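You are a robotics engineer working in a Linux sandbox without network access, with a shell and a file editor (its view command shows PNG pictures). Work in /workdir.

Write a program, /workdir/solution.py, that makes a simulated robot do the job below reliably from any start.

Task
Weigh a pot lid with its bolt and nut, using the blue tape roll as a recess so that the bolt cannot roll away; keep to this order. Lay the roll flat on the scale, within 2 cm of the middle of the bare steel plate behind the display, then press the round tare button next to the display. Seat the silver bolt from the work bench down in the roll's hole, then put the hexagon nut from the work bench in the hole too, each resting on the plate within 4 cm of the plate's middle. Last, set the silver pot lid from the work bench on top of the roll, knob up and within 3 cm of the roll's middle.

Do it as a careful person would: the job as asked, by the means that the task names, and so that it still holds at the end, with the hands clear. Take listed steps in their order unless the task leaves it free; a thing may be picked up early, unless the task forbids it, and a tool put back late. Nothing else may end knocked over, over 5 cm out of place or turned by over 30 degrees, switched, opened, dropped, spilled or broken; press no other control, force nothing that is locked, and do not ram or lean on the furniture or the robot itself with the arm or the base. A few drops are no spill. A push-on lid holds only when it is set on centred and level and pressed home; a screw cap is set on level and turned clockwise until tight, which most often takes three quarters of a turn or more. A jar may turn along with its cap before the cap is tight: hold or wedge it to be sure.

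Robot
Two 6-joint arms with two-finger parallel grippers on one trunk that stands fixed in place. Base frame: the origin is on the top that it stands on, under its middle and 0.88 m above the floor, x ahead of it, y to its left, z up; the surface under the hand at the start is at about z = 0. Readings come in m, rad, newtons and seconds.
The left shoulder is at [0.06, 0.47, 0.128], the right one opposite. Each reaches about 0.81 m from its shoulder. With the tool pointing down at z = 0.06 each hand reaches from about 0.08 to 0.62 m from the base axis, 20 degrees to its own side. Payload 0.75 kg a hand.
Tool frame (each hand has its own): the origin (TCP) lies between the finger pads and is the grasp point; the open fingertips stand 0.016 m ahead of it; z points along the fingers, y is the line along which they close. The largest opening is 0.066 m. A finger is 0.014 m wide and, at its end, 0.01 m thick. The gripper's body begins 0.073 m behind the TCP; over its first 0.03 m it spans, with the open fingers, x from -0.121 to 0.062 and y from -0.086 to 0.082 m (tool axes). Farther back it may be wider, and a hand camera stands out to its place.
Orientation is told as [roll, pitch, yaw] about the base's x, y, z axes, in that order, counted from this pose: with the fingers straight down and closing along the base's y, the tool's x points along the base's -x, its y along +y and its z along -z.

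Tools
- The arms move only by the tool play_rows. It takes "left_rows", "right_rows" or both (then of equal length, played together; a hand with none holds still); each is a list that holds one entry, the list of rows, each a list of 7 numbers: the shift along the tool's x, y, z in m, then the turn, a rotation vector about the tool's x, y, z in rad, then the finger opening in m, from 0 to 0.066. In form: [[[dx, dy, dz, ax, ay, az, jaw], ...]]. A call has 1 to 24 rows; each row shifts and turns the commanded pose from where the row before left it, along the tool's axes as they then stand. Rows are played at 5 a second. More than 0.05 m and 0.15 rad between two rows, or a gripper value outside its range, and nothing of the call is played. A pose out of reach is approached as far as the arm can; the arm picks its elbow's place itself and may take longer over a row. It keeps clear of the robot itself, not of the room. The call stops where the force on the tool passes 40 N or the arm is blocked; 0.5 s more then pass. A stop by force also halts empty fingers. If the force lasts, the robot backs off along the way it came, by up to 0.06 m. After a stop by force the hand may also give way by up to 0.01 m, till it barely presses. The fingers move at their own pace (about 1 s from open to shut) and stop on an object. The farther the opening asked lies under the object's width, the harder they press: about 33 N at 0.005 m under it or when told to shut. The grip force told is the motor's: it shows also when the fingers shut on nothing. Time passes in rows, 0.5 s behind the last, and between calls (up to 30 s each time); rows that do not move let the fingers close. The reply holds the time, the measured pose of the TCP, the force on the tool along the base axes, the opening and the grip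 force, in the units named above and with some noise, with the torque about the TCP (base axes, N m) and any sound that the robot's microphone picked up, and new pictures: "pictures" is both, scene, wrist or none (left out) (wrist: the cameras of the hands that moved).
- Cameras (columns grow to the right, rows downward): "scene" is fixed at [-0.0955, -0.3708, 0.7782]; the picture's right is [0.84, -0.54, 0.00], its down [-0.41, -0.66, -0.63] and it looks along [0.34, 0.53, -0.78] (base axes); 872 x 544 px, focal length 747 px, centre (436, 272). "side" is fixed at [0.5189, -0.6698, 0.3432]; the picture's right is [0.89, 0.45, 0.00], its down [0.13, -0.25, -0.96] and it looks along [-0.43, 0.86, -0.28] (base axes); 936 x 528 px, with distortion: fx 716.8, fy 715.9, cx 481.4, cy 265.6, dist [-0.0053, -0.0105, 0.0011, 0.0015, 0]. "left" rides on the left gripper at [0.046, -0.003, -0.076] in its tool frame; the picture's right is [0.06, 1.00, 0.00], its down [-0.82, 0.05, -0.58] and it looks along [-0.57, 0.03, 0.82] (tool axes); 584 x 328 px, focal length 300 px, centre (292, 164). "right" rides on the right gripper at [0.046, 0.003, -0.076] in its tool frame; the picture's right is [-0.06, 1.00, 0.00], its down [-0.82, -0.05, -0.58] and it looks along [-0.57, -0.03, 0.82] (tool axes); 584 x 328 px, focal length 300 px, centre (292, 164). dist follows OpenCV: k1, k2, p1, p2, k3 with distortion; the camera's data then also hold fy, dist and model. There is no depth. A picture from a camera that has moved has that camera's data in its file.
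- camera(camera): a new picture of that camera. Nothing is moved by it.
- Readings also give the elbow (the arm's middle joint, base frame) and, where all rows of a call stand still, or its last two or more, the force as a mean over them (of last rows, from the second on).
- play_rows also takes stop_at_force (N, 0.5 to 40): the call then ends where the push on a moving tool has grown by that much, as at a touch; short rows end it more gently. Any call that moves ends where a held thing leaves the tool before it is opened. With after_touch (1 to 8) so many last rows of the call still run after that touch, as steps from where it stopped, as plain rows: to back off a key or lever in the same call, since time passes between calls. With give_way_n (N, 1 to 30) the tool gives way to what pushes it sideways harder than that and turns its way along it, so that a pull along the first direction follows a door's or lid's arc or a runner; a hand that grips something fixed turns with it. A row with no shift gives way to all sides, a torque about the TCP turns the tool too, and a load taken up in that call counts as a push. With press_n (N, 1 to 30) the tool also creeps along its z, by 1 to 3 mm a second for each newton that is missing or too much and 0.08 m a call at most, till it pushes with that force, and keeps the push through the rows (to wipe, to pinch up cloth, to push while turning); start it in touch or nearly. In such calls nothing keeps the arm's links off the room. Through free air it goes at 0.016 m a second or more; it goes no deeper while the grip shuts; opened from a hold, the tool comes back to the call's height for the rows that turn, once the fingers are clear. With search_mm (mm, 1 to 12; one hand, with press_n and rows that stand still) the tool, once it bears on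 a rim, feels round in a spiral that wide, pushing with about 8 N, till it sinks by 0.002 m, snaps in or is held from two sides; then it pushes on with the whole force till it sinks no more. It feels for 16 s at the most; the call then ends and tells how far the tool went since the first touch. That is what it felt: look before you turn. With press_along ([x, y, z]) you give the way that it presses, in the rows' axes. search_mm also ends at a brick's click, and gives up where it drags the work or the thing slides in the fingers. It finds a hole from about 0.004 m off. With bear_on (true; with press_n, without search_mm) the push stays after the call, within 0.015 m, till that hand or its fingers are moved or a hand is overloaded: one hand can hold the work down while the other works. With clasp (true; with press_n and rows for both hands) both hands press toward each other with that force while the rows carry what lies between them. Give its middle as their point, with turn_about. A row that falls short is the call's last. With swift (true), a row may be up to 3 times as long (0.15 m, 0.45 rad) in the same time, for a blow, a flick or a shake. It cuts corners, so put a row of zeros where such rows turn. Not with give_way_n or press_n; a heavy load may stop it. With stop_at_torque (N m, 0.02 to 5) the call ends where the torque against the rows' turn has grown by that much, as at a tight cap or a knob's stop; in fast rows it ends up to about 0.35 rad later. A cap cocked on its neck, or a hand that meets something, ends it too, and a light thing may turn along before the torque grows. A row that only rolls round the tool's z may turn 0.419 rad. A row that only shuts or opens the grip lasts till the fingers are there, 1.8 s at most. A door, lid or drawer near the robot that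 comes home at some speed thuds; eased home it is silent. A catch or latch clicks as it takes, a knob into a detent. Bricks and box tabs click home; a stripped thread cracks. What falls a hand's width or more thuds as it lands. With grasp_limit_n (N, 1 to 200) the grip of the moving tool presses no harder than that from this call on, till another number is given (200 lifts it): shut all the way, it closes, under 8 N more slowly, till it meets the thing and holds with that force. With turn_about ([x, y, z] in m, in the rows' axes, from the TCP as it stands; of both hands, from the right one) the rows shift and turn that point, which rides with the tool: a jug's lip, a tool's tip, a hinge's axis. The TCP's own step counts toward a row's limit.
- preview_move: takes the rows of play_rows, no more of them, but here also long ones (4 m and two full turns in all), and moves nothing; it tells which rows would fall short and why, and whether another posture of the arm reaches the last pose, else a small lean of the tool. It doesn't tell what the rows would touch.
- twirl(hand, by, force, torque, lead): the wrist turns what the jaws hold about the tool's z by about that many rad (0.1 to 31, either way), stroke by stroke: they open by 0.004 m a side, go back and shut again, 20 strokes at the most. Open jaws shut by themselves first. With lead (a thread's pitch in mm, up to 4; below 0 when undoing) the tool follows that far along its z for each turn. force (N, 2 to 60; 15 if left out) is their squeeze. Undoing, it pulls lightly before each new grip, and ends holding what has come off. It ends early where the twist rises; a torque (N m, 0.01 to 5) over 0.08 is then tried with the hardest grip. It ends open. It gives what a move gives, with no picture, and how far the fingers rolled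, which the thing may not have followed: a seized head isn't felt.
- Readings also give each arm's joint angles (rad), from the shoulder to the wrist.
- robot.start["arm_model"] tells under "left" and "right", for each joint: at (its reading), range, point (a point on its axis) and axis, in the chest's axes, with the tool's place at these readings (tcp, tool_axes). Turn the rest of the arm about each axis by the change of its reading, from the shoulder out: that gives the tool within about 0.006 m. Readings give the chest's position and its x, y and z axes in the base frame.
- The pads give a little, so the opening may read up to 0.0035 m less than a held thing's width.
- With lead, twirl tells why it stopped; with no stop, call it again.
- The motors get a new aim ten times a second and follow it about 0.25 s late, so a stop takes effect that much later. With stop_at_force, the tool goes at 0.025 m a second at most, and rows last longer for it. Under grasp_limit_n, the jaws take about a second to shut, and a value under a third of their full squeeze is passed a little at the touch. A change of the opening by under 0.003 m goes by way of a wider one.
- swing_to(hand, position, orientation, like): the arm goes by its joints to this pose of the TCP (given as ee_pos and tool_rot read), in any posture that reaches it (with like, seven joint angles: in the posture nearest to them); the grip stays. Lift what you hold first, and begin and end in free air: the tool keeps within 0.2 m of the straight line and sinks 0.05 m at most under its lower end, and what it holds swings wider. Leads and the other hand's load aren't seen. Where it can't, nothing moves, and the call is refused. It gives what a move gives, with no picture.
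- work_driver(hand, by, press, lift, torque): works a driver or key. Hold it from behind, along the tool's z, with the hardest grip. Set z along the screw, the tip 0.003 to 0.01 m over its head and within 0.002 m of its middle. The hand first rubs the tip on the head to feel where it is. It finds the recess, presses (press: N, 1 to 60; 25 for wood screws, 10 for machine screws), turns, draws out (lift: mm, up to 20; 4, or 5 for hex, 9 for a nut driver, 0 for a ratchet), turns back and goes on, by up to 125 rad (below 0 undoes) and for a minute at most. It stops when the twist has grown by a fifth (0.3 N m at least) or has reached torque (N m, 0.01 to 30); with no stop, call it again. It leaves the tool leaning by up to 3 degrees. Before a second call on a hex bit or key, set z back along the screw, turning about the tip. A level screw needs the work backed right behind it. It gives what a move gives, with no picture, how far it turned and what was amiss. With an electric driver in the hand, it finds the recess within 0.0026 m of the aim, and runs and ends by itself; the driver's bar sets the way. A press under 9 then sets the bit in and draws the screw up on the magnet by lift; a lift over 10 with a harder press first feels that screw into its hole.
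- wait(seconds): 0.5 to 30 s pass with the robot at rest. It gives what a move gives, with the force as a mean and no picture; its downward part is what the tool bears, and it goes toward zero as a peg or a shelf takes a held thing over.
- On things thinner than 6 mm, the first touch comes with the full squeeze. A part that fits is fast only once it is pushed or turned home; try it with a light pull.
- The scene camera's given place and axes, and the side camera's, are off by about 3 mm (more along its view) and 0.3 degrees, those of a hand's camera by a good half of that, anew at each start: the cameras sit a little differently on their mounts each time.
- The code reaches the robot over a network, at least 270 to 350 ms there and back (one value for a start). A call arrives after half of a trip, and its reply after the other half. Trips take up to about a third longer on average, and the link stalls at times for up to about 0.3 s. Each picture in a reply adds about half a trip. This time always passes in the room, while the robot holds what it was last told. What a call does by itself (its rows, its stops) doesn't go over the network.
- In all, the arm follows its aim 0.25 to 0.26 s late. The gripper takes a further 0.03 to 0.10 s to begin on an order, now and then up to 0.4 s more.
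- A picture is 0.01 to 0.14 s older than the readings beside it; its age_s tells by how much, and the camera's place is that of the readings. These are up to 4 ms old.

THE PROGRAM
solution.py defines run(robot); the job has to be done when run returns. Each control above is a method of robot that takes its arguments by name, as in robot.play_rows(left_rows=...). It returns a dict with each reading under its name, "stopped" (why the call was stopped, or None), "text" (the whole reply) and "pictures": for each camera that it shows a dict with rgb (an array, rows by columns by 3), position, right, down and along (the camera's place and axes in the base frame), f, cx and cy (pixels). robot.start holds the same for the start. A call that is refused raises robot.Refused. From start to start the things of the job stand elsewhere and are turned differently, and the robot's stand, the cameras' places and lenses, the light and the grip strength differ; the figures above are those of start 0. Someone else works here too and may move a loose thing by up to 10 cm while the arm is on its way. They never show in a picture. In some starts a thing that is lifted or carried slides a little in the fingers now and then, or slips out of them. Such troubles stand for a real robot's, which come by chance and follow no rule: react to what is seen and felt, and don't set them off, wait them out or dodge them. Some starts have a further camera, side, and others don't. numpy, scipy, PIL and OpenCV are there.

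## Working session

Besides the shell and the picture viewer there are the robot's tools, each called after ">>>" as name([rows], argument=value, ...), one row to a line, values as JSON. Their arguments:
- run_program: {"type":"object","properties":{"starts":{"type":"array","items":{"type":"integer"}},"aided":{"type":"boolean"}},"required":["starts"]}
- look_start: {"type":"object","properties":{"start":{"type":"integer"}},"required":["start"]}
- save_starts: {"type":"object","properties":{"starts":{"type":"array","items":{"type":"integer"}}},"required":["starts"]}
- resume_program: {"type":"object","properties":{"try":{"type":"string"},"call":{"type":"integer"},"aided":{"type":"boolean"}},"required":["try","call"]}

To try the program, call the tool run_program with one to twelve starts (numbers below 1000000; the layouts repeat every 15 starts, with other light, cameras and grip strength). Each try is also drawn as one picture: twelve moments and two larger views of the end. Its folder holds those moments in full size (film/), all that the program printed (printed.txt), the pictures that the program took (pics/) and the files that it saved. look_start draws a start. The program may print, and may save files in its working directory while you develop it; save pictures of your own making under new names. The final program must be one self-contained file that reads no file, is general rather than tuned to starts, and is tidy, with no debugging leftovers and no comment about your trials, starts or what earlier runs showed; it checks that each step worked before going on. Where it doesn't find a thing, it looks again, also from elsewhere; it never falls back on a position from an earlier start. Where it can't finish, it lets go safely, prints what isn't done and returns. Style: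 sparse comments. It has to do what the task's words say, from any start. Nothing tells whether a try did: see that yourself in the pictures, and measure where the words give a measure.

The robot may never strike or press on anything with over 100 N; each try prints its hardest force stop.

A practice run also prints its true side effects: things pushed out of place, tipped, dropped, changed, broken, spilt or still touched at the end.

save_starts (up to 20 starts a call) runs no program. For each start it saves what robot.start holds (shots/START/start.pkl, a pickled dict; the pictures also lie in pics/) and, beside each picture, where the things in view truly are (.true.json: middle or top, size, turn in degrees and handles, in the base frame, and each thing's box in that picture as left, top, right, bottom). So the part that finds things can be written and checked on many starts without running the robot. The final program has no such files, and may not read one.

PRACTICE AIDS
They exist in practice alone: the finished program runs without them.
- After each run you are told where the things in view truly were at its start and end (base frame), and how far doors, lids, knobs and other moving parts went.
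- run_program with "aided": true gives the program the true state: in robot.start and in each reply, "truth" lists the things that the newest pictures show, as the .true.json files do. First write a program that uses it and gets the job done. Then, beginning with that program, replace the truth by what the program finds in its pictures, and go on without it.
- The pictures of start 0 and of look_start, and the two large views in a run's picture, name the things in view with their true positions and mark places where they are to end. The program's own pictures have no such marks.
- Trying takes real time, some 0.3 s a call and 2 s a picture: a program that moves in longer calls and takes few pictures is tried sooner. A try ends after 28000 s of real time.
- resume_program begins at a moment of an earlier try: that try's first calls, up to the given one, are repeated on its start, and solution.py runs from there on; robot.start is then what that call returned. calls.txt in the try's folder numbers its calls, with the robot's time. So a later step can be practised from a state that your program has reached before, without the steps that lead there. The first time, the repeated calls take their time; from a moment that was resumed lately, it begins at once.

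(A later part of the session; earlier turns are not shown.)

View /workdir/runs/025_start111/film.png

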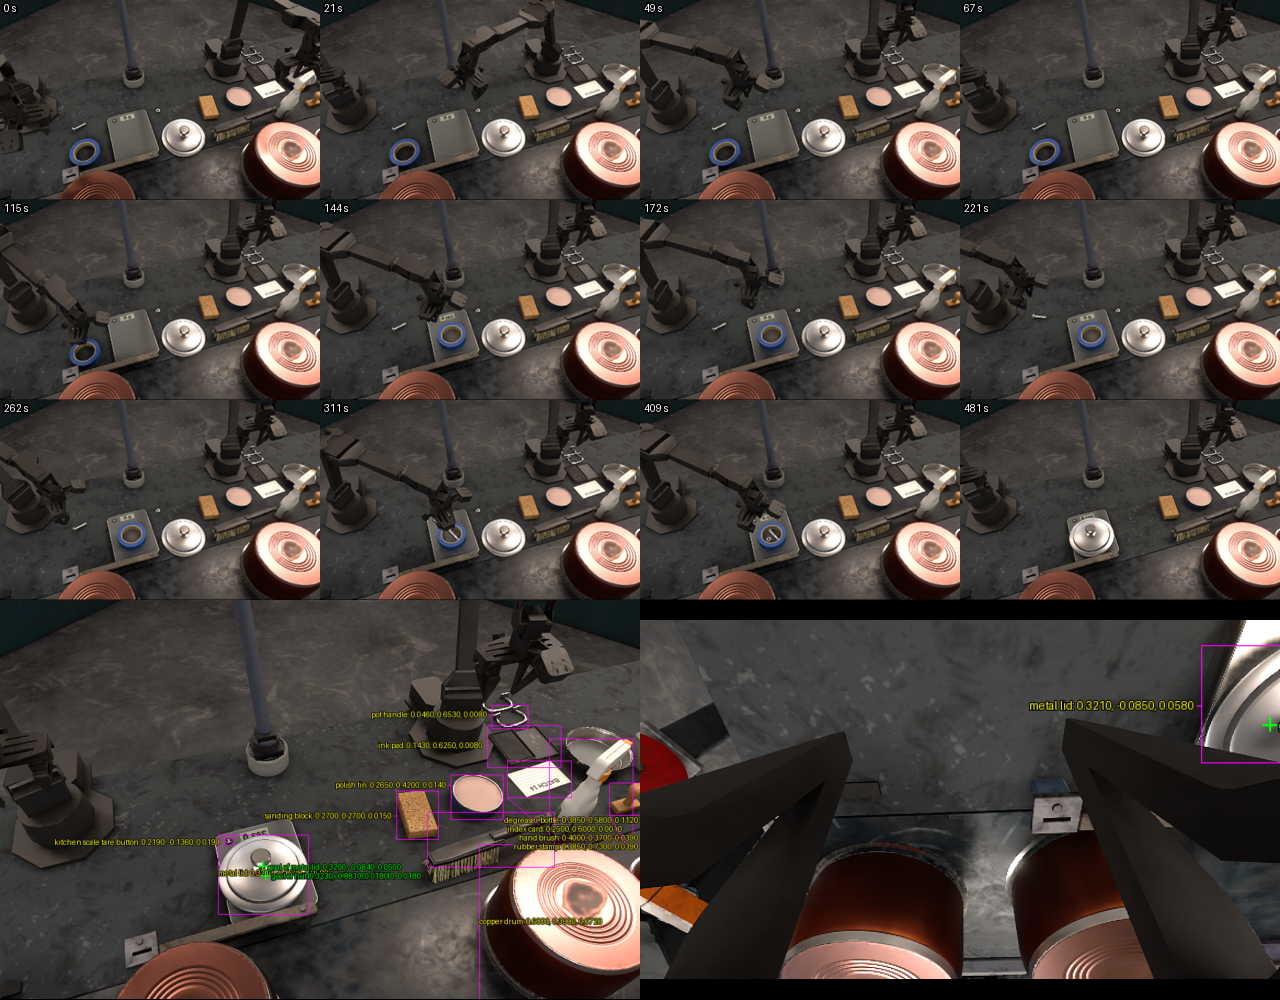

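```bash
cd /workdir; cp solution.py backup/solution_v2.py; rm -rf backup/src_v2; cp -r src backup/src_v2; ls runs/025_start102 runs/025_start102/pics; cut -c1-170 runs/025_start102/calls.txt | sed -n 60,125p
```

```text
runs/025_start102:
calls.txt
film
film.png
pics
printed.txt
solution.py

runs/025_start102/pics:
000_left.json
000_left.png
000_right.json
000_right.png
000_scene.json
000_scene.png
000_side.json
000_side.png
003_scene.json
003_scene.png
004_side.json
004_side.png
007_left.json
007_left.png
009_left.json
009_left.png
012_left.json
012_left.png
014_left.json
014_left.png
021_right.json
021_right.png
023_right.json
023_right.png
026_right.json
026_right.png
028_right.json
028_right.png
033_scene.json
033_scene.png
034_side.json
034_side.png
037_right.json
037_right.png
041_right.json
041_right.png
067_right.json
067_right.png
085_right.json
085_right.png
087_right.json
087_right.png
091_right.json
091_right.png
104_right.json
104_right.png
107_right.json
107_right.png
110_right.json
110_right.png
113_right.json
113_right.png
123_right.json
123_right.png
138_right.json
138_right.png
140_right.json
140_right.png
145_right.json
145_right.png
154_right.json
154_right.png
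168_right.json
168_right.png
173_left.json
173_left.png
176_left.json
176_left.png
197_left.json
197_left.png
60 155.7 s play_rows
61 156.7 s play_rows
62 157.7 s play_rows
63 158.7 s play_rows
64 159.7 s play_rows
65 162.0 s play_rows
66 163.4 s play_rows
67 165.4 s play_rows
68 166.4 s play_rows
69 169.6 s play_rows
70 170.6 s play_rows
71 179.6 s play_rows
72 181.1 s play_rows
73 182.1 s play_rows
74 184.6 s play_rows
75 186.6 s play_rows
76 188.1 s play_rows
77 189.5 s play_rows
78 190.7 s play_rows
79 192.3 s play_rows
80 193.7 s play_rows
81 196.2 s play_rows
82 197.6 s play_rows
83 199.6 s play_rows
84 200.6 s play_rows
85 235.2 s play_rows
86 236.2 s play_rows
87 269.2 s play_rows
88 270.2 s play_rows
89 279.1 s play_rows
90 280.5 s play_rows
91 281.6 s play_rows
92 284.0 s play_rows
93 286.1 s play_rows
94 287.8 s play_rows
95 289.2 s play_rows
96 290.4 s play_rows
97 292.0 s play_rows
98 294.1 s play_rows
99 297.7 s play_rows
100 298.7 s play_rows
101 300.9 s play_rows
102 302.6 s play_rows
103 304.0 s play_rows
104 305.2 s play_rows
105 306.2 s play_rows
106 307.2 s play_rows
107 308.3 s play_rows
108 309.3 s play_rows
109 310.7 s play_rows
110 312.9 s play_rows
111 316.6 s play_rows
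112 318.4 s play_rows
113 319.5 s play_rows
114 334.6 s play_rows
115 335.6 s play_rows
116 364.1 s play_rows
117 365.6 s play_rows
118 366.6 s play_rows
119 368.5 s play_rows
120 370.6 s play_rows
121 372.2 s play_rows
122 373.6 s play_rows
123 374.8 s play_rows
124 376.4 s play_rows
125 378.7 s play_rows
```

```bash
cd /workdir; python3 - <<'E'
import cv2, numpy as np
d='runs/025_start102/pics/'
ims=[cv2.imread(d+f'{k:03d}_right.png') for k in (85,87,91,104,107,110,113,123)]
for k,i in zip((85,87,91,104,107,110,113,123),ims): cv2.putText(i,str(k),(5,20),0,.7,(0,255,255),2)
cv2.imwrite('/tmp/s102.png',np.vstack([np.hstack(ims[k:k+2]) for k in range(0,8,2)]))
E
```

```text
(no output)
```

View /tmp/s102.png

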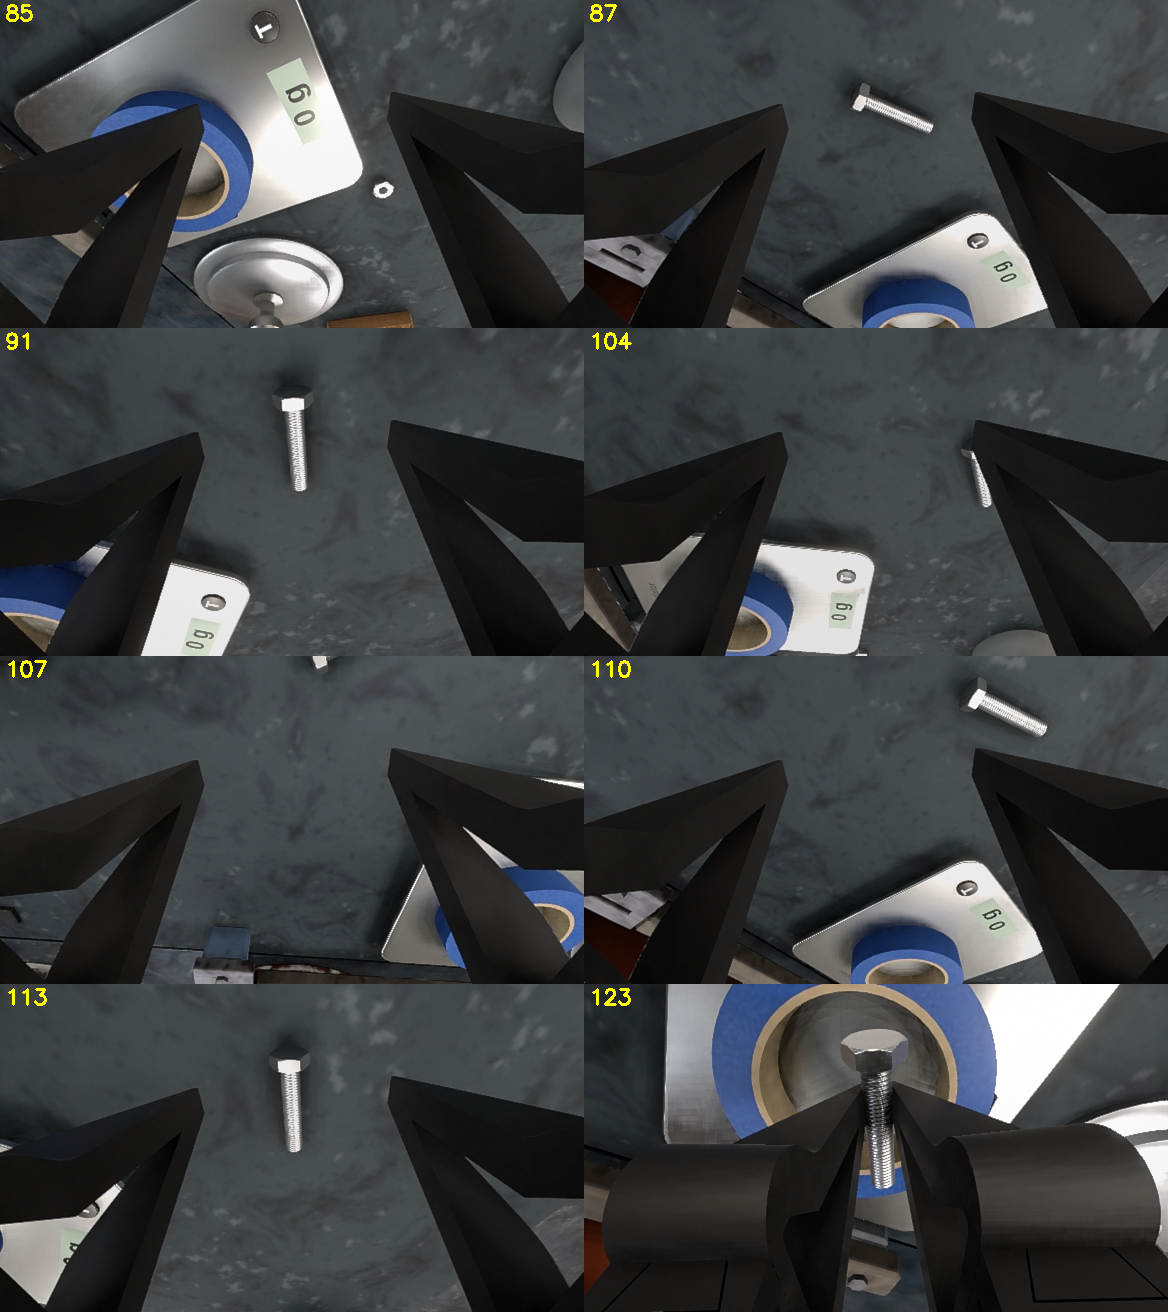

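>>> run_program(starts=[112,113,114,1015,2026,3037,4048,5059,6070,7081,8092,9103], aided=false)

```text
start 112: the program ran to its end; ended at 380 s after 147 calls; force stops 0; side effects: none; picture: runs/026_start112/film.png
truly, at the start (base frame, m): masking tape middle [0.34, -0.21, 0.013], turned -90.0 degrees; kitchen scale pan top [0.323, -0.031, 0.018], turned -90.0 degrees; kitchen scale tare button middle [0.219, -0.086, 0.019], slid to -0.0 (shut 0.0, open 0.002); bolt middle [0.231, -0.164, 0.009], turned -71.0 degrees; nut middle [0.211, 0.169, 0.004], turned -101.0 degrees; metal lid middle [0.35, 0.17, 0.031], turned -90.0 degrees; kitchen scale middle [0.305, -0.031, 0.009], turned -90.0 degrees; sanding block middle [0.27, 0.32, 0.015], turned -10.0 degrees; copper drum middle [0.588, -0.189, 0.072], turned -70.0 degrees; hand brush middle [0.4, 0.42, 0.039], turned -87.0 degrees; polish tin middle [0.265, 0.47, 0.014], turned -80.0 degrees; copper drum middle [0.62, -0.508, 0.072], turned -20.0 degrees; copper drum middle [0.6, 0.44, 0.072], turned -90.0 degrees
truly, at the end (base frame, m): masking tape middle [0.321, -0.03, 0.031], turned -90.0 degrees; kitchen scale pan top [0.323, -0.031, 0.018], turned -90.0 degrees; kitchen scale tare button middle [0.219, -0.086, 0.019], slid to -0.0 (shut 0.0, open 0.002); bolt middle [0.312, -0.023, 0.027], turned -153.0 degrees; nut middle [0.326, -0.049, 0.022], turned -136.0 degrees; metal lid middle [0.32, -0.029, 0.058], turned -90.0 degrees; polish tin middle [0.265, 0.47, 0.014], turned -80.0 degrees; sanding block middle [0.27, 0.32, 0.015], turned -10.0 degrees; hand brush middle [0.4, 0.42, 0.039], turned -87.0 degrees; degreaser bottle trigger middle [0.375, 0.659,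 0.18], turned to -0.0 degrees (shut 0.0, open 20.0); degreaser bottle middle [0.385, 0.63, 0.112], turned -70.0 degrees; index card middle [0.25, 0.65, 0.001], turned -86.0 degrees; ink pad middle [0.143, 0.675, 0.008], turned 0.0 degrees; copper drum middle [0.6, 0.44, 0.072], turned -90.0 degrees; pot handle middle [0.046, 0.703, 0.008], turned -81.0 degrees; copper drum middle [0.62, -0.508, 0.072], turned -20.0 degrees
truly, parts that move: kitchen scale tare button slides from 0 (shut) to 2 (open) mm: -0 at the start, -0 to 2 on the way, -0 at the end; degreaser bottle trigger turns from 0 (shut) to 20 (open) degrees: -0 at the start, -0 to -0 on the way, -0 at the end
Done.

start 113: the program ran to its end; ended at 357 s after 150 calls; force stops 0; side effects: none; picture: runs/026_start113/film.png
truly, at the start (base frame, m): masking tape middle [0.325, -0.176, 0.013], turned 85.0 degrees; kitchen scale pan top [0.323, 0.019, 0.018], turned -90.0 degrees; kitchen scale tare button middle [0.219, -0.036, 0.019], slid to -0.0 (shut 0.0, open 0.002); bolt middle [0.199, -0.139, 0.009], turned 7.0 degrees; nut middle [0.197, 0.189, 0.004], turned 179.0 degrees; metal lid middle [0.35, 0.22, 0.031], turned -90.0 degrees; kitchen scale middle [0.305, 0.019, 0.009], turned -90.0 degrees; copper drum middle [0.588, -0.139, 0.072], turned -70.0 degrees; sanding block middle [0.27, 0.37, 0.015], turned -10.0 degrees; hand brush middle [0.4, 0.47, 0.039], turned -87.0 degrees; copper drum middle [0.62, -0.458, 0.072], turned -20.0 degrees; polish tin middle [0.265, 0.52, 0.014], turned -80.0 degrees
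truly, at the end (base frame, m): masking tape middle [0.322, 0.022, 0.031], turned 104.0 degrees; kitchen scale pan top [0.323, 0.019, 0.018], turned -90.0 degrees; kitchen scale tare button middle [0.219, -0.036, 0.019], slid to -0.0 (shut 0.0, open 0.002); bolt middle [0.318, 0.029, 0.027], turned 29.0 degrees; nut middle [0.335, 0.01, 0.022], turned -164.0 degrees; metal lid middle [0.321, 0.021, 0.058], turned -90.0 degrees; sanding block middle [0.27, 0.37, 0.015], turned -10.0 degrees; hand brush middle [0.4, 0.47, 0.039], turned -87.0 degrees; polish tin middle [0.265, 0.52, 0.014], turned -80.0 degrees; copper drum middle [0.62, -0.458, 0.072], turned -20.0 degrees
truly, parts that move: kitchen scale tare button slides from 0 (shut) to 2 (open) mm: -0 at the start, -0 to 2 on the way, -0 at the end
Done.

start 114: the program ran to its end; ended at 366 s after 149 calls; force stops 0; side effects: none; picture: runs/026_start114/film.png
truly, at the start (base frame, m): masking tape middle [0.339, -0.249, 0.013], turned -163.0 degrees; kitchen scale pan top [0.323, -0.031, 0.018], turned -90.0 degrees; kitchen scale tare button middle [0.219, -0.086, 0.019], slid to -0.0 (shut 0.0, open 0.002); bolt middle [0.197, -0.246, 0.009], turned 164.0 degrees; nut middle [0.235, 0.084, 0.004], turned 128.0 degrees; metal lid middle [0.35, 0.17, 0.031], turned -90.0 degrees; kitchen scale middle [0.305, -0.031, 0.009], turned -90.0 degrees; copper drum middle [0.588, -0.189, 0.072], turned -70.0 degrees; sanding block middle [0.27, 0.32, 0.015], turned -10.0 degrees; hand brush middle [0.4, 0.42, 0.039], turned -87.0 degrees; copper drum middle [0.62, -0.508, 0.072], turned -20.0 degrees
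truly, at the end (base frame, m): masking tape middle [0.321, -0.031, 0.031], turned -163.0 degrees; kitchen scale pan top [0.323, -0.031, 0.018], turned -90.0 degrees; kitchen scale tare button middle [0.219, -0.086, 0.019], slid to -0.0 (shut 0.0, open 0.002); bolt middle [0.315, -0.026, 0.027], turned -154.0 degrees; nut middle [0.326, -0.048, 0.022], turned 165.0 degrees; metal lid middle [0.321, -0.033, 0.058], turned -89.0 degrees; polish tin middle [0.265, 0.47, 0.014], turned -80.0 degrees; sanding block middle [0.27, 0.32, 0.015], turned -10.0 degrees; hand brush middle [0.4, 0.42, 0.039], turned -87.0 degrees; degreaser bottle trigger middle [0.375, 0.659, 0.18], turned to -0.0 degrees (shut 0.0, open 20.0); degreaser bottle middle [0.385, 0.63, 0.112], turned -70.0 degrees; index card middle [0.25, 0.65, 0.001], turned -86.0 degrees; ink pad middle [0.143, 0.675, 0.008], turned 0.0 degrees; copper drum middle [0.6, 0.44, 0.072], turned -90.0 degrees; pot handle middle [0.046, 0.703, 0.008], turned -81.0 degrees; copper drum middle [0.62, -0.508, 0.072], turned -20.0 degrees
truly, parts that move: kitchen scale tare button slides from 0 (shut) to 2 (open) mm: -0 at the start, -0 to 2 on the way, -0 at the end; degreaser bottle trigger turns from 0 (shut) to 20 (open) degrees: -0 at the start, -0 to -0 on the way, -0 at the end
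Done.

start 1015: the program ran to its end; ended at 401 s after 159 calls; force stops 0; side effects: none; picture: runs/026_start1015/film.png
truly, at the start (base frame, m): masking tape middle [0.329, -0.281, 0.013], turned -35.0 degrees; kitchen scale pan top [0.323, -0.081, 0.018], turned -90.0 degrees; kitchen scale tare button middle [0.219, -0.136, 0.019], slid to -0.0 (shut 0.0, open 0.002); bolt middle [0.195, -0.213, 0.009], turned -157.0 degrees; nut middle [0.238, 0.069, 0.004], turned -44.0 degrees; metal lid middle [0.35, 0.12, 0.031], turned -90.0 degrees; kitchen scale middle [0.305, -0.081, 0.009], turned -90.0 degrees; sanding block middle [0.27, 0.27, 0.015], turned -10.0 degrees; copper drum middle [0.588, -0.239, 0.072], turned -70.0 degrees; hand brush middle [0.4, 0.37, 0.039], turned -87.0 degrees
truly, at the end (base frame, m): masking tape middle [0.323, -0.083, 0.031], turned -19.0 degrees; kitchen scale pan top [0.323, -0.081, 0.018], turned -90.0 degrees; kitchen scale tare button middle [0.219, -0.136, 0.019], slid to -0.0 (shut 0.0, open 0.002); bolt middle [0.316, -0.076, 0.027], turned -155.0 degrees; nut middle [0.328, -0.1, 0.022], turned -134.0 degrees; metal lid middle [0.323, -0.082, 0.058], turned -75.0 degrees; degreaser bottle trigger middle [0.375, 0.609, 0.18], turned to -0.0 degrees (shut 0.0, open 20.0); polish tin middle [0.265, 0.42, 0.014], turned -80.0 degrees; degreaser bottle middle [0.385, 0.58, 0.112], turned -70.0 degrees; hand brush middle [0.4, 0.37, 0.039], turned -87.0 degrees; sanding block middle [0.27, 0.27, 0.015], turned -10.0 degrees; index card middle [0.25, 0.6, 0.001], turned -86.0 degrees; ink pad middle [0.143, 0.625, 0.008], turned 0.0 degrees; pot handle middle [0.046, 0.653, 0.008], turned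 -81.0 degrees; copper drum middle [0.6, 0.39, 0.072], turned -90.0 degrees; pot handle middle [-0.018, 0.649, 0.008], turned -90.0 degrees
truly, parts that move: kitchen scale tare button slides from 0 (shut) to 2 (open) mm: -0 at the start, -0 to 2 on the way, -0 at the end; degreaser bottle trigger turns from 0 (shut) to 20 (open) degrees: -0 at the start, -0 to -0 on the way, -0 at the end
roll: it is no longer there
Done.

start 2026: the program ran to its end; ended at 376 s after 151 calls; force stops 0; side effects: none; picture: runs/026_start2026/film.png
truly, at the start (base frame, m): masking tape middle [0.332, -0.29, 0.013], turned -119.0 degrees; kitchen scale pan top [0.323, -0.081, 0.018], turned -90.0 degrees; kitchen scale tare button middle [0.219, -0.136, 0.019], slid to -0.0 (shut 0.0, open 0.002); bolt middle [0.182, -0.258, 0.009], turned 148.0 degrees; nut middle [0.208, 0.027, 0.004], turned 74.0 degrees; metal lid middle [0.35, 0.12, 0.031], turned -90.0 degrees; kitchen scale middle [0.305, -0.081, 0.009], turned -90.0 degrees; sanding block middle [0.27, 0.27, 0.015], turned -10.0 degrees; copper drum middle [0.588, -0.239, 0.072], turned -70.0 degrees; hand brush middle [0.4, 0.37, 0.039], turned -87.0 degrees
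truly, at the end (base frame, m): masking tape middle [0.32, -0.08, 0.031], turned -119.0 degrees; kitchen scale pan top [0.323, -0.081, 0.018], turned -90.0 degrees; kitchen scale tare button middle [0.219, -0.136, 0.019], slid to -0.0 (shut 0.0, open 0.002); bolt middle [0.315, -0.072, 0.027], turned -155.0 degrees; nut middle [0.324, -0.094, 0.022], turned 46.0 degrees; metal lid middle [0.322, -0.08, 0.058], turned -75.0 degrees; degreaser bottle trigger middle [0.375, 0.609, 0.18], turned to -0.0 degrees (shut 0.0, open 20.0); polish tin middle [0.265, 0.42, 0.014], turned -80.0 degrees; degreaser bottle middle [0.385, 0.58, 0.112], turned -70.0 degrees; hand brush middle [0.4, 0.37, 0.039], turned -87.0 degrees; sanding block middle [0.27, 0.27, 0.015], turned -10.0 degrees; index card middle [0.25, 0.6, 0.001], turned -86.0 degrees; ink pad middle [0.143, 0.625, 0.008], turned 0.0 degrees; pot handle middle [0.046, 0.653, 0.008], turned -81.0 degrees; copper drum middle [0.6, 0.39, 0.072], turned -90.0 degrees; pot handle middle [-0.018, 0.649, 0.008], turned -90.0 degrees
truly, parts that move: kitchen scale tare button slides from 0 (shut) to 2 (open) mm: -0 at the start, -0 to 2 on the way, -0 at the end; degreaser bottle trigger turns from 0 (shut) to 20 (open) degrees: -0 at the start, -0 to -0 on the way, -0 at the end
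Done.

start 3037: the program ran to its end; ended at 373 s after 152 calls; force stops 0; side effects: none; picture: runs/026_start3037/film.png
truly, at the start (base frame, m): masking tape middle [0.34, -0.21, 0.013], turned -90.0 degrees; kitchen scale pan top [0.323, -0.031, 0.018], turned -90.0 degrees; kitchen scale tare button middle [0.219, -0.086, 0.019], slid to -0.0 (shut 0.0, open 0.002); bolt middle [0.231, -0.164, 0.009], turned -71.0 degrees; nut middle [0.211, 0.169, 0.004], turned -101.0 degrees; metal lid middle [0.35, 0.17, 0.031], turned -90.0 degrees; kitchen scale middle [0.305, -0.031, 0.009], turned -90.0 degrees; copper drum middle [0.588, -0.189, 0.072], turned -70.0 degrees; sanding block middle [0.27, 0.32, 0.015], turned -10.0 degrees; copper drum middle [0.62, -0.508, 0.072], turned -20.0 degrees; hand brush middle [0.4, 0.42, 0.039], turned -87.0 degrees
truly, at the end (base frame, m): masking tape middle [0.322, -0.029, 0.031], turned -90.0 degrees; kitchen scale pan top [0.323, -0.031, 0.018], turned -90.0 degrees; kitchen scale tare button middle [0.219, -0.086, 0.019], slid to -0.0 (shut 0.0, open 0.002); bolt middle [0.315, -0.022, 0.027], turned -152.0 degrees; nut middle [0.331, -0.049, 0.022], turned -135.0 degrees; metal lid middle [0.322, -0.03, 0.058], turned -90.0 degrees; polish tin middle [0.265, 0.47, 0.014], turned -80.0 degrees; sanding block middle [0.27, 0.32, 0.015], turned -10.0 degrees; hand brush middle [0.4, 0.42, 0.039], turned -87.0 degrees; degreaser bottle trigger middle [0.375, 0.659, 0.18], turned to -0.0 degrees (shut 0.0, open 20.0); degreaser bottle middle [0.385, 0.63, 0.112], turned -70.0 degrees; index card middle [0.25, 0.65, 0.001], turned -86.0 degrees; ink pad middle [0.143, 0.675, 0.008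], turned 0.0 degrees; copper drum middle [0.6, 0.44, 0.072], turned -90.0 degrees; pot handle middle [0.046, 0.703, 0.008], turned -81.0 degrees
truly, parts that move: kitchen scale tare button slides from 0 (shut) to 2 (open) mm: -0 at the start, -0 to 2 on the way, -0 at the end; degreaser bottle trigger turns from 0 (shut) to 20 (open) degrees: -0 at the start, -0 to -0 on the way, -0 at the end
Done.

start 4048: the program ran to its end; ended at 382 s after 155 calls; force stops 0; side effects: none; picture: runs/026_start4048/film.png
truly, at the start (base frame, m): masking tape middle [0.331, -0.214, 0.013], turned -164.0 degrees; kitchen scale pan top [0.323, -0.031, 0.018], turned -90.0 degrees; kitchen scale tare button middle [0.219, -0.086, 0.019], slid to -0.0 (shut 0.0, open 0.002); bolt middle [0.213, -0.194, 0.009], turned 90.0 degrees; nut middle [0.237, 0.181, 0.004], turned 119.0 degrees; metal lid middle [0.35, 0.17, 0.031], turned -90.0 degrees; kitchen scale middle [0.305, -0.031, 0.009], turned -90.0 degrees; copper drum middle [0.588, -0.189, 0.072], turned -70.0 degrees; sanding block middle [0.27, 0.32, 0.015], turned -10.0 degrees; hand brush middle [0.4, 0.42, 0.039], turned -87.0 degrees
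truly, at the end (base frame, m): masking tape middle [0.32, -0.032, 0.031], turned -164.0 degrees; kitchen scale pan top [0.323, -0.031, 0.018], turned -90.0 degrees; kitchen scale tare button middle [0.219, -0.086, 0.019], slid to -0.0 (shut 0.0, open 0.002); bolt middle [0.317, -0.022, 0.027], turned 26.0 degrees; nut middle [0.329, -0.045, 0.022], turned 60.0 degrees; metal lid middle [0.322, -0.032, 0.058], turned -90.0 degrees; polish tin middle [0.265, 0.47, 0.014], turned -80.0 degrees; sanding block middle [0.27, 0.32, 0.015], turned -10.0 degrees; hand brush middle [0.4, 0.42, 0.039], turned -87.0 degrees; degreaser bottle trigger middle [0.375, 0.659, 0.18], turned to -0.0 degrees (shut 0.0, open 20.0); degreaser bottle middle [0.385, 0.63, 0.112], turned -70.0 degrees; index card middle [0.25, 0.65, 0.001], turned -86.0 degrees; ink pad middle [0.143, 0.675, 0.008], turned 0.0 degrees; copper drum middle [0.6, 0.44, 0.072], turned -90.0 degrees; pot handle middle [0.046, 0.703, 0.008], turned -81.0 degrees; copper drum middle [0.62, -0.508, 0.072], turned -20.0 degrees
truly, parts that move: kitchen scale tare button slides from 0 (shut) to 2 (open) mm: -0 at the start, -0 to 2 on the way, -0 at the end; degreaser bottle trigger turns from 0 (shut) to 20 (open) degrees: -0 at the start, -0 to -0 on the way, -0 at the end
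roll: it is no longer there
Done.

start 5059: the program ran to its end; ended at 406 s after 170 calls; force stops 0; side effects: none; picture: runs/026_start5059/film.png
truly, at the start (base frame, m): masking tape middle [0.324, -0.296, 0.013], turned -59.0 degrees; kitchen scale pan top [0.323, -0.081, 0.018], turned -90.0 degrees; kitchen scale tare button middle [0.219, -0.136, 0.019], slid to -0.0 (shut 0.0, open 0.002); bolt middle [0.192, -0.23, 0.009], turned 3.0 degrees; nut middle [0.232, 0.14, 0.004], turned 150.0 degrees; metal lid middle [0.35, 0.12, 0.031], turned -90.0 degrees; kitchen scale middle [0.305, -0.081, 0.009], turned -90.0 degrees; copper drum middle [0.588, -0.239, 0.072], turned -70.0 degrees; sanding block middle [0.27, 0.27, 0.015], turned -10.0 degrees; copper drum middle [0.62, -0.558, 0.072], turned -20.0 degrees; hand brush middle [0.4, 0.37, 0.039], turned -87.0 degrees
truly, at the end (base frame, m): masking tape middle [0.323, -0.081, 0.031], turned -38.0 degrees; kitchen scale pan top [0.323, -0.081, 0.018], turned -90.0 degrees; kitchen scale tare button middle [0.219, -0.136, 0.019], slid to -0.0 (shut 0.0, open 0.002); bolt middle [0.32, -0.072, 0.027], turned 24.0 degrees; nut middle [0.333, -0.096, 0.022], turned 120.0 degrees; metal lid middle [0.323, -0.08, 0.058], turned -75.0 degrees; degreaser bottle trigger middle [0.375, 0.609, 0.18], turned to -0.0 degrees (shut 0.0, open 20.0); polish tin middle [0.265, 0.42, 0.014], turned -80.0 degrees; degreaser bottle middle [0.385, 0.58, 0.112], turned -70.0 degrees; hand brush middle [0.4, 0.37, 0.039], turned -87.0 degrees; sanding block middle [0.27, 0.27, 0.015], turned -10.0 degrees; index card middle [0.25, 0.6, 0.001], turned -86.0 degrees; ink pad middle [0.143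, 0.625, 0.008], turned 0.0 degrees; pot handle middle [0.046, 0.653, 0.008], turned -81.0 degrees; copper drum middle [0.6, 0.39, 0.072], turned -90.0 degrees; rubber stamp middle [0.385, 0.73, 0.039], turned -90.0 degrees
truly, parts that move: kitchen scale tare button slides from 0 (shut) to 2 (open) mm: -0 at the start, -0 to 2 on the way, -0 at the end; degreaser bottle trigger turns from 0 (shut) to 20 (open) degrees: -0 at the start, -0 to -0 on the way, -0 at the end
Done.

start 6070: the program ran to its end; ended at 385 s after 148 calls; force stops 0; side effects: none; picture: runs/026_start6070/film.png
truly, at the start (base frame, m): masking tape middle [0.329, -0.281, 0.013], turned -35.0 degrees; kitchen scale pan top [0.323, -0.081, 0.018], turned -90.0 degrees; kitchen scale tare button middle [0.219, -0.136, 0.019], slid to -0.0 (shut 0.0, open 0.002); bolt middle [0.195, -0.213, 0.009], turned -157.0 degrees; nut middle [0.238, 0.069, 0.004], turned -44.0 degrees; metal lid middle [0.35, 0.12, 0.031], turned -90.0 degrees; kitchen scale middle [0.305, -0.081, 0.009], turned -90.0 degrees; sanding block middle [0.27, 0.27, 0.015], turned -10.0 degrees; copper drum middle [0.588, -0.239, 0.072], turned -70.0 degrees; hand brush middle [0.4, 0.37, 0.039], turned -87.0 degrees
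truly, at the end (base frame, m): masking tape middle [0.322, -0.078, 0.031], turned -32.0 degrees; kitchen scale pan top [0.323, -0.081, 0.018], turned -90.0 degrees; kitchen scale tare button middle [0.219, -0.136, 0.019], slid to -0.0 (shut 0.0, open 0.002); bolt middle [0.317, -0.07, 0.027], turned -156.0 degrees; nut middle [0.327, -0.097, 0.022], turned -135.0 degrees; metal lid middle [0.323, -0.08, 0.058], turned -75.0 degrees; degreaser bottle trigger middle [0.375, 0.609, 0.18], turned to -0.0 degrees (shut 0.0, open 20.0); polish tin middle [0.265, 0.42, 0.014], turned -80.0 degrees; degreaser bottle middle [0.385, 0.58, 0.112], turned -70.0 degrees; hand brush middle [0.4, 0.37, 0.039], turned -87.0 degrees; sanding block middle [0.27, 0.27, 0.015], turned -10.0 degrees; index card middle [0.25, 0.6, 0.001], turned -86.0 degrees; ink pad middle [0.143, 0.625, 0.008], turned 0.0 degrees; pot handle middle [0.046, 0.653, 0.008], turned -81.0 degrees; copper drum middle [0.6, 0.39, 0.072], turned -90.0 degrees; steel parts dish middle [0.235, 0.76, 0.021], turned -90.0 degrees
truly, parts that move: kitchen scale tare button slides from 0 (shut) to 2 (open) mm: -0 at the start, -0 to 2 on the way, -0 at the end; degreaser bottle trigger turns from 0 (shut) to 20 (open) degrees: -0 at the start, -0 to -0 on the way, -0 at the end
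Done.

start 7081: the program ran to its end; ended at 375 s after 151 calls; force stops 0; side effects: none; picture: runs/026_start7081/film.png
truly, at the start (base frame, m): masking tape middle [0.332, -0.29, 0.013], turned -119.0 degrees; kitchen scale pan top [0.323, -0.081, 0.018], turned -90.0 degrees; kitchen scale tare button middle [0.219, -0.136, 0.019], slid to -0.0 (shut 0.0, open 0.002); bolt middle [0.182, -0.258, 0.009], turned 148.0 degrees; nut middle [0.208, 0.027, 0.004], turned 74.0 degrees; metal lid middle [0.35, 0.12, 0.031], turned -90.0 degrees; kitchen scale middle [0.305, -0.081, 0.009], turned -90.0 degrees; copper drum middle [0.62, -0.558, 0.072], turned -20.0 degrees; sanding block middle [0.27, 0.27, 0.015], turned -10.0 degrees; copper drum middle [0.588, -0.239, 0.072], turned -70.0 degrees; hand brush middle [0.4, 0.37, 0.039], turned -87.0 degrees
truly, at the end (base frame, m): masking tape middle [0.321, -0.081, 0.031], turned -120.0 degrees; kitchen scale pan top [0.323, -0.081, 0.018], turned -90.0 degrees; kitchen scale tare button middle [0.219, -0.136, 0.019], slid to -0.0 (shut 0.0, open 0.002); bolt middle [0.316, -0.073, 0.027], turned -155.0 degrees; nut middle [0.327, -0.099, 0.022], turned 45.0 degrees; metal lid middle [0.322, -0.082, 0.058], turned -90.0 degrees; polish tin middle [0.265, 0.42, 0.014], turned -80.0 degrees; degreaser bottle middle [0.385, 0.58, 0.112], turned -70.0 degrees; hand brush middle [0.4, 0.37, 0.039], turned -87.0 degrees; sanding block middle [0.27, 0.27, 0.015], turned -10.0 degrees; index card middle [0.25, 0.6, 0.001], turned -86.0 degrees; ink pad middle [0.143, 0.625, 0.008], turned 0.0 degrees; pot handle middle [0.046, 0.653, 0.008], turned -81.0 degrees; copper drum middle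 [0.6, 0.39, 0.072], turned -90.0 degrees; pot handle middle [-0.019, 0.649, 0.008], turned -90.0 degrees; steel parts dish middle [0.235, 0.76, 0.021], turned -90.0 degrees
truly, parts that move: kitchen scale tare button slides from 0 (shut) to 2 (open) mm: -0 at the start, -0 to 2 on the way, -0 at the end
Done.

start 8092: the program ran to its end; ended at 379 s after 151 calls; force stops 0; side effects: none; picture: runs/026_start8092/film.png
truly, at the start (base frame, m): masking tape middle [0.34, -0.21, 0.013], turned -90.0 degrees; kitchen scale pan top [0.323, -0.031, 0.018], turned -90.0 degrees; kitchen scale tare button middle [0.219, -0.086, 0.019], slid to -0.0 (shut 0.0, open 0.002); bolt middle [0.231, -0.164, 0.009], turned -71.0 degrees; nut middle [0.211, 0.169, 0.004], turned -101.0 degrees; metal lid middle [0.35, 0.17, 0.031], turned -90.0 degrees; kitchen scale middle [0.305, -0.031, 0.009], turned -90.0 degrees; sanding block middle [0.27, 0.32, 0.015], turned -10.0 degrees; copper drum middle [0.588, -0.189, 0.072], turned -70.0 degrees; hand brush middle [0.4, 0.42, 0.039], turned -87.0 degrees
truly, at the end (base frame, m): masking tape middle [0.321, -0.031, 0.031], turned -90.0 degrees; kitchen scale pan top [0.323, -0.031, 0.018], turned -90.0 degrees; kitchen scale tare button middle [0.219, -0.086, 0.019], slid to -0.0 (shut 0.0, open 0.002); bolt middle [0.313, -0.024, 0.027], turned -152.0 degrees; nut middle [0.327, -0.046, 0.022], turned -134.0 degrees; metal lid middle [0.322, -0.031, 0.058], turned -90.0 degrees; polish tin middle [0.265, 0.47, 0.014], turned -80.0 degrees; sanding block middle [0.27, 0.32, 0.015], turned -10.0 degrees; hand brush middle [0.4, 0.42, 0.039], turned -87.0 degrees; degreaser bottle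 trigger middle [0.375, 0.659, 0.18], turned to -0.0 degrees (shut 0.0, open 20.0); degreaser bottle middle [0.385, 0.63, 0.112], turned -70.0 degrees; index card middle [0.25, 0.65, 0.001], turned -86.0 degrees; ink pad middle [0.143, 0.675, 0.008], turned 0.0 degrees; copper drum middle [0.6, 0.44, 0.072], turned -90.0 degrees; pot handle middle [0.046, 0.703, 0.008], turned -81.0 degrees; copper drum middle [0.62, -0.508, 0.072], turned -20.0 degrees
truly, parts that move: kitchen scale tare button slides from 0 (shut) to 2 (open) mm: -0 at the start, -0 to 2 on the way, -0 at the end; degreaser bottle trigger turns from 0 (shut) to 20 (open) degrees: -0 at the start, -0 to -0 on the way, -0 at the end
Done.

start 9103: the program ran to its end; ended at 360 s after 148 calls; force stops 0; side effects: none; picture: runs/026_start9103/film.png
truly, at the start (base frame, m): masking tape middle [0.331, -0.214, 0.013], turned -164.0 degrees; kitchen scale pan top [0.323, -0.031, 0.018], turned -90.0 degrees; kitchen scale tare button middle [0.219, -0.086, 0.019], slid to -0.0 (shut 0.0, open 0.002); bolt middle [0.213, -0.194, 0.009], turned 90.0 degrees; nut middle [0.237, 0.181, 0.004], turned 119.0 degrees; metal lid middle [0.35, 0.17, 0.031], turned -90.0 degrees; kitchen scale middle [0.305, -0.031, 0.009], turned -90.0 degrees; copper drum middle [0.588, -0.189, 0.072], turned -70.0 degrees; sanding block middle [0.27, 0.32, 0.015], turned -10.0 degrees; hand brush middle [0.4, 0.42, 0.039], turned -87.0 degrees; copper drum middle [0.62, -0.508, 0.072], turned -20.0 degrees; polish tin middle [0.265, 0.47, 0.014], turned -80.0 degrees
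truly, at the end (base frame, m): masking tape middle [0.32, -0.031, 0.031], turned -165.0 degrees; kitchen scale pan top [0.323, -0.031, 0.018], turned -90.0 degrees; kitchen scale tare button middle [0.219, -0.086, 0.019], slid to -0.0 (shut 0.0, open 0.002); bolt middle [0.316, -0.024, 0.027], turned 26.0 degrees; nut middle [0.335, -0.047, 0.022], turned 60.0 degrees; metal lid middle [0.321, -0.033, 0.058], turned -93.0 degrees; polish tin middle [0.265, 0.47, 0.014], turned -80.0 degrees; hand brush middle [0.4, 0.42, 0.039], turned -87.0 degrees; sanding block middle [0.27, 0.32, 0.015], turned -10.0 degrees; degreaser bottle trigger middle [0.375, 0.659, 0.18], turned to -0.0 degrees (shut 0.0, open 20.0); degreaser bottle middle [0.385, 0.63, 0.112], turned -70.0 degrees; index card middle [0.25, 0.65, 0.001], turned -86.0 degrees; ink pad middle [0.143, 0.675, 0.008], turned 0.0 degrees; copper drum middle [0.6, 0.44, 0.072], turned -90.0 degrees; pot handle middle [0.046, 0.703, 0.008], turned -81.0 degrees; copper drum middle [0.62, -0.508, 0.072], turned -20.0 degrees
truly, parts that move: kitchen scale tare button slides from 0 (shut) to 2 (open) mm: -0 at the start, -0 to 2 on the way, -0 at the end; degreaser bottle trigger turns from 0 (shut) to 20 (open) degrees: -0 at the start, -0 to -0 on the way, -0 at the end
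Done.
```

```bash
cd /workdir; for s in 1015 4048 5059; do ls runs/026_start$s/pics/*.png | xargs -n1 basename | tr '\n' ' '; echo; done
python3 - <<'E'
import cv2, numpy as np, glob, os
rows=[]
for s in (1015,4048,5059):
    fs=sorted(glob.glob(f'runs/026_start{s}/pics/*.png'))
    k=[i for i,f in enumerate(fs) if 'scene' in f][2]
    fs=[f for f in fs[k:] if 'side' not in f][:8]
    ims=[]
    for f in fs:
        i=cv2.resize(cv2.imread(f),(330,186),interpolation=cv2.INTER_AREA); cv2.putText(i,f'{s} '+os.path.basename(f)[:-4],(5,15),0,.5,(0,255,255),1); ims.append(i)
    rows+= [np.hstack(ims[:4]),np.hstack(ims[4:])]
cv2.imwrite('/tmp/s026.png',np.vstack(rows))
E
```

```text
000_left.png 000_right.png 000_scene.png 000_side.png 003_scene.png 004_side.png 007_left.png 009_left.png 012_left.png 015_left.png 021_right.png 023_right.png 026_right.png 028_right.png 033_scene.png 034_side.png 037_right.png 041_right.png 046_right.png 050_right.png 075_right.png 094_right.png 096_right.png 100_right.png 110_right.png 125_right.png 128_right.png 133_right.png 143_right.png 158_right.png 163_left.png 166_left.png 188_left.png 
000_left.png 000_right.png 000_scene.png 000_side.png 003_scene.png 004_side.png 007_left.png 009_left.png 012_left.png 015_left.png 021_right.png 023_right.png 026_right.png 029_right.png 033_scene.png 034_side.png 037_right.png 041_right.png 045_right.png 049_right.png 075_right.png 094_right.png 096_right.png 100_right.png 110_right.png 126_right.png 131_left.png 135_left.png 145_left.png 158_left.png 160_left.png 164_left.png 183_left.png 
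000_left.png 000_right.png 000_scene.png 000_side.png 003_scene.png 004_side.png 007_left.png 009_left.png 012_left.png 015_left.png 021_right.png 023_right.png 026_right.png 028_right.png 033_scene.png 034_side.png 037_right.png 041_right.png 066_right.png 070_right.png 084_right.png 102_right.png 104_right.png 108_right.png 118_right.png 134_right.png 139_left.png 143_left.png 153_left.png 168_right.png 174_left.png 177_left.png 200_left.png 
```

View /tmp/s026.png

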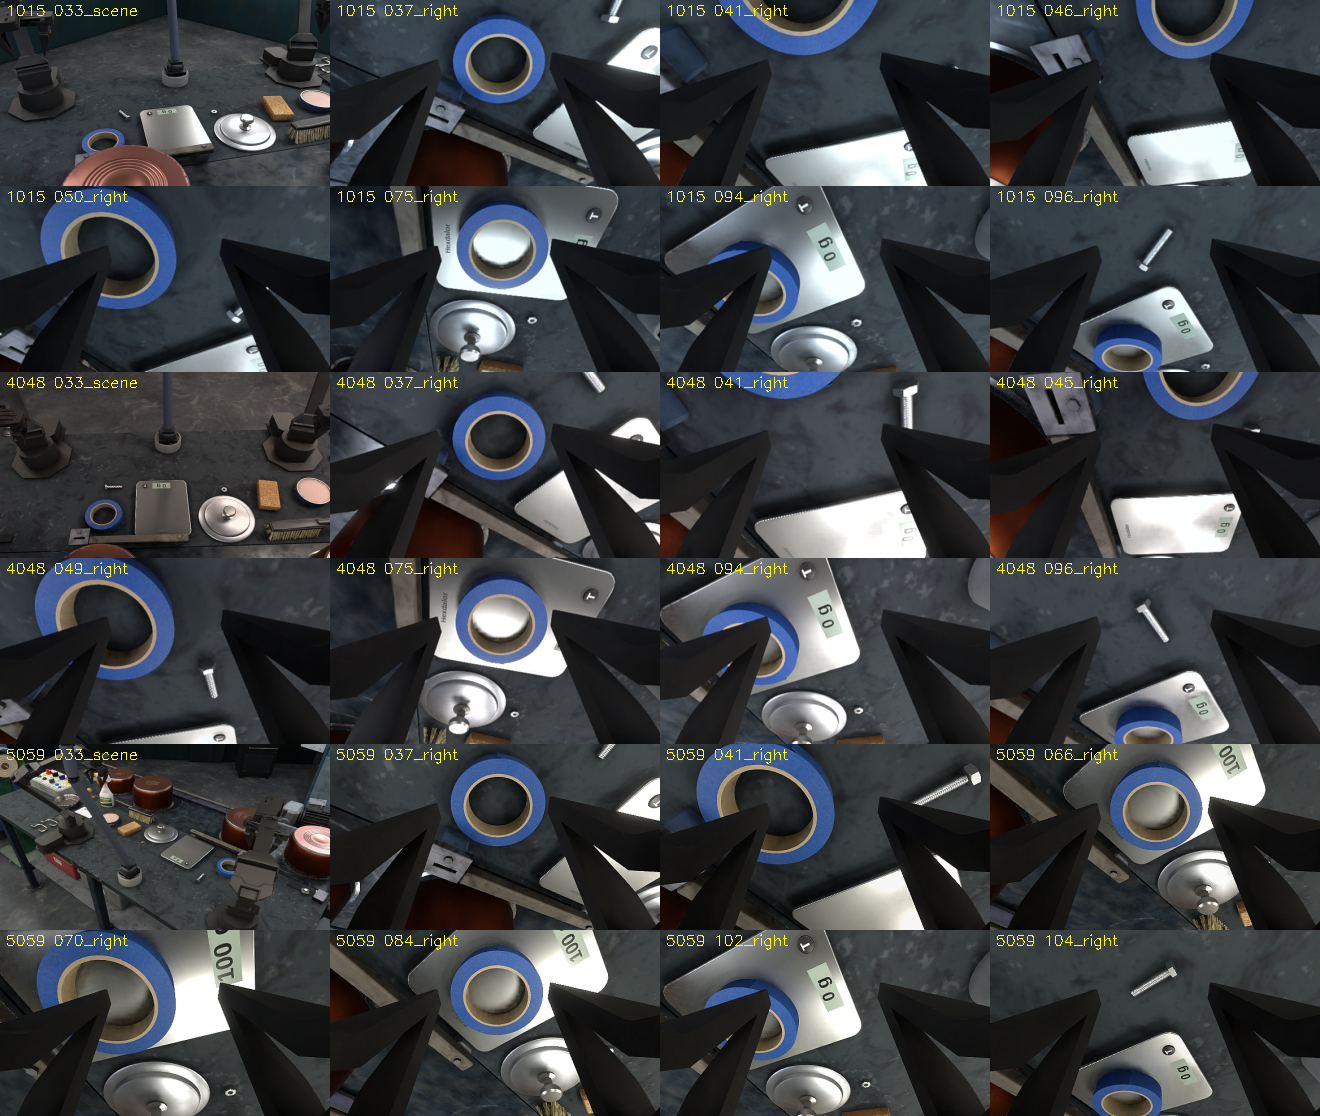

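```bash
cd /workdir; cat build.sh; sed -n 1,200p dev/trace.py | grep -n -i -A22 "_DROPS" | head -90; tail -3 runs/020_start70/solution.py; tail -3 runs/017_start44/solution.py;  tail -3 runs/018_start52/solution.py
```

```text
#!/bin/bash
# build.sh [trace|moves]: concatenates src into solution.py
cd /workdir; cat src/[a-z]_*.py > solution.py
if [ -n "$1" ]; then echo "_MOVES = $([ $1 = moves ] && echo True || echo False)" >> solution.py; cat dev/trace.py >> solution.py; fi
python3 -c "import ast;ast.parse(open('solution.py').read())" && wc -l solution.py
157:    plan = globals().get('_DROPS', {}).get(thing.name, [])
158-    n = _DONE.get(thing.name, 0)
159-    if back or n >= len(plan):
160-        return _carry(self, back)
161-    _DONE[thing.name] = n + 1
162-    rng = np.random.default_rng()
163-    height = max(CARRY, self.places[thing][2, 3] + 0.025) + grip[2, 3]
164-    goal = self.placing(self.load, back)[1]
165-    way = (self.homes[thing.name] - goal)[:3, 3] * [1, 1, 0]
166-    if plan[n] in ('shank', 'rim'):
167-        spot = apply(self.places[BOLT], [rng.uniform(-0.008, 0.016), 0, 0]) if plan[n] == 'shank' else self.places[ROLL][:3, 3] + 0.047 * heading(rng.uniform(1.5, 4.7))
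168-        goal = level([*spot[:2], 0.029 if plan[n] == 'shank' else 0.043], yaw_of(goal))
169-        arm.rise(height)
170-        arm.travel(raised(goal @ grip, CARRY - goal[2, 3]), height)
171-        print('DROP %s on %s' % (thing.name, plan[n]), self.set_down(goal))
172-        self.release()
173-        self.places[thing] = level([*(self.places[ROLL][:2, 3] + rng.normal(0, 0.012, 2)), 0.06])
174-        raise Mishap('dropped on purpose')
175-    if plan[n] == 'bolt':
176-        way = (apply(self.places[BOLT], [rng.uniform(-0.015, 0.02), rng.uniform(-0.002, 0.002), 0]) - goal[:3, 3]) * [1, 1, 0]
177-        d = np.linalg.norm(way)
178-    else:
179-        d = rng.uniform(*plan[n])
    pickle.dump(_LOG, open('views.pkl', 'wb'))
_NOSIDE=0.5
_DROPS={'bolt':[(.09,.125),(.09,.125),(.09,.125)],'nut':[(.085,.11),(.085,.11),(0.0,.035)]}
    pickle.dump(_LOG, open('views.pkl', 'wb'))
_NOSIDE=0.5
_DROPS={'roll':[(.10,.16),(.05,.10),(.01,.05)],'lid':[(.13,.19),(.06,.13),(.02,.06)]}
    pickle.dump(_LOG, open('views.pkl', 'wb'))
_NOSIDE=0.5
_DROPS={'bolt':[(.045,.075),(.02,.055),(.0,.05)],'nut':[(.035,.065),(.01,.055),(0,.03)]}
```

```bash
cd /workdir; cmp solution.py backup/solution_v2.py && echo "solution.py == v2"; ls runs | tail -3
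```

```text
solution.py == v2
026_start7081
026_start8092
026_start9103
```

```bash
cd /workdir; ./build.sh trace; cat >> solution.py <<'E'
_NOSIDE=0.5
_DROPS={'roll':[(.02,.16)],'bolt':[(.0,.125)],'nut':[(.0,.11)],'lid':[(.03,.19)]}
E
sed -n 176,200p dev/trace.py
```

```text
1563 solution.py
        way = (apply(self.places[BOLT], [rng.uniform(-0.015, 0.02), rng.uniform(-0.002, 0.002), 0]) - goal[:3, 3]) * [1, 1, 0]
        d = np.linalg.norm(way)
    else:
        d = rng.uniform(*plan[n])
    arm.rise(height)
    arm.travel(raised(frame(way / np.linalg.norm(way) * d) @ goal @ grip, CARRY - goal[2, 3]), height)
    if plan[n] == 'bolt':
        arm.lower(raised(frame(way) @ goal @ grip, 0.02), [0.012, 0.0])
    print('DROP %s at %.0f mm' % (thing.name, d * 1e3))
    arm.grip(arm.opening + 0.012)
    arm.play(arm.rest(5))
    raise Mishap('dropped on purpose')
Job.carry = _carry2
_init = Job.__init__
def _init2(self, robot):
    _STATE['job'] = self
    _init(self, robot)
Job.__init__ = _init2
_run = run


def run(robot):
    t0 = _time.time()
    try:
        _run(_Robot(robot))
```

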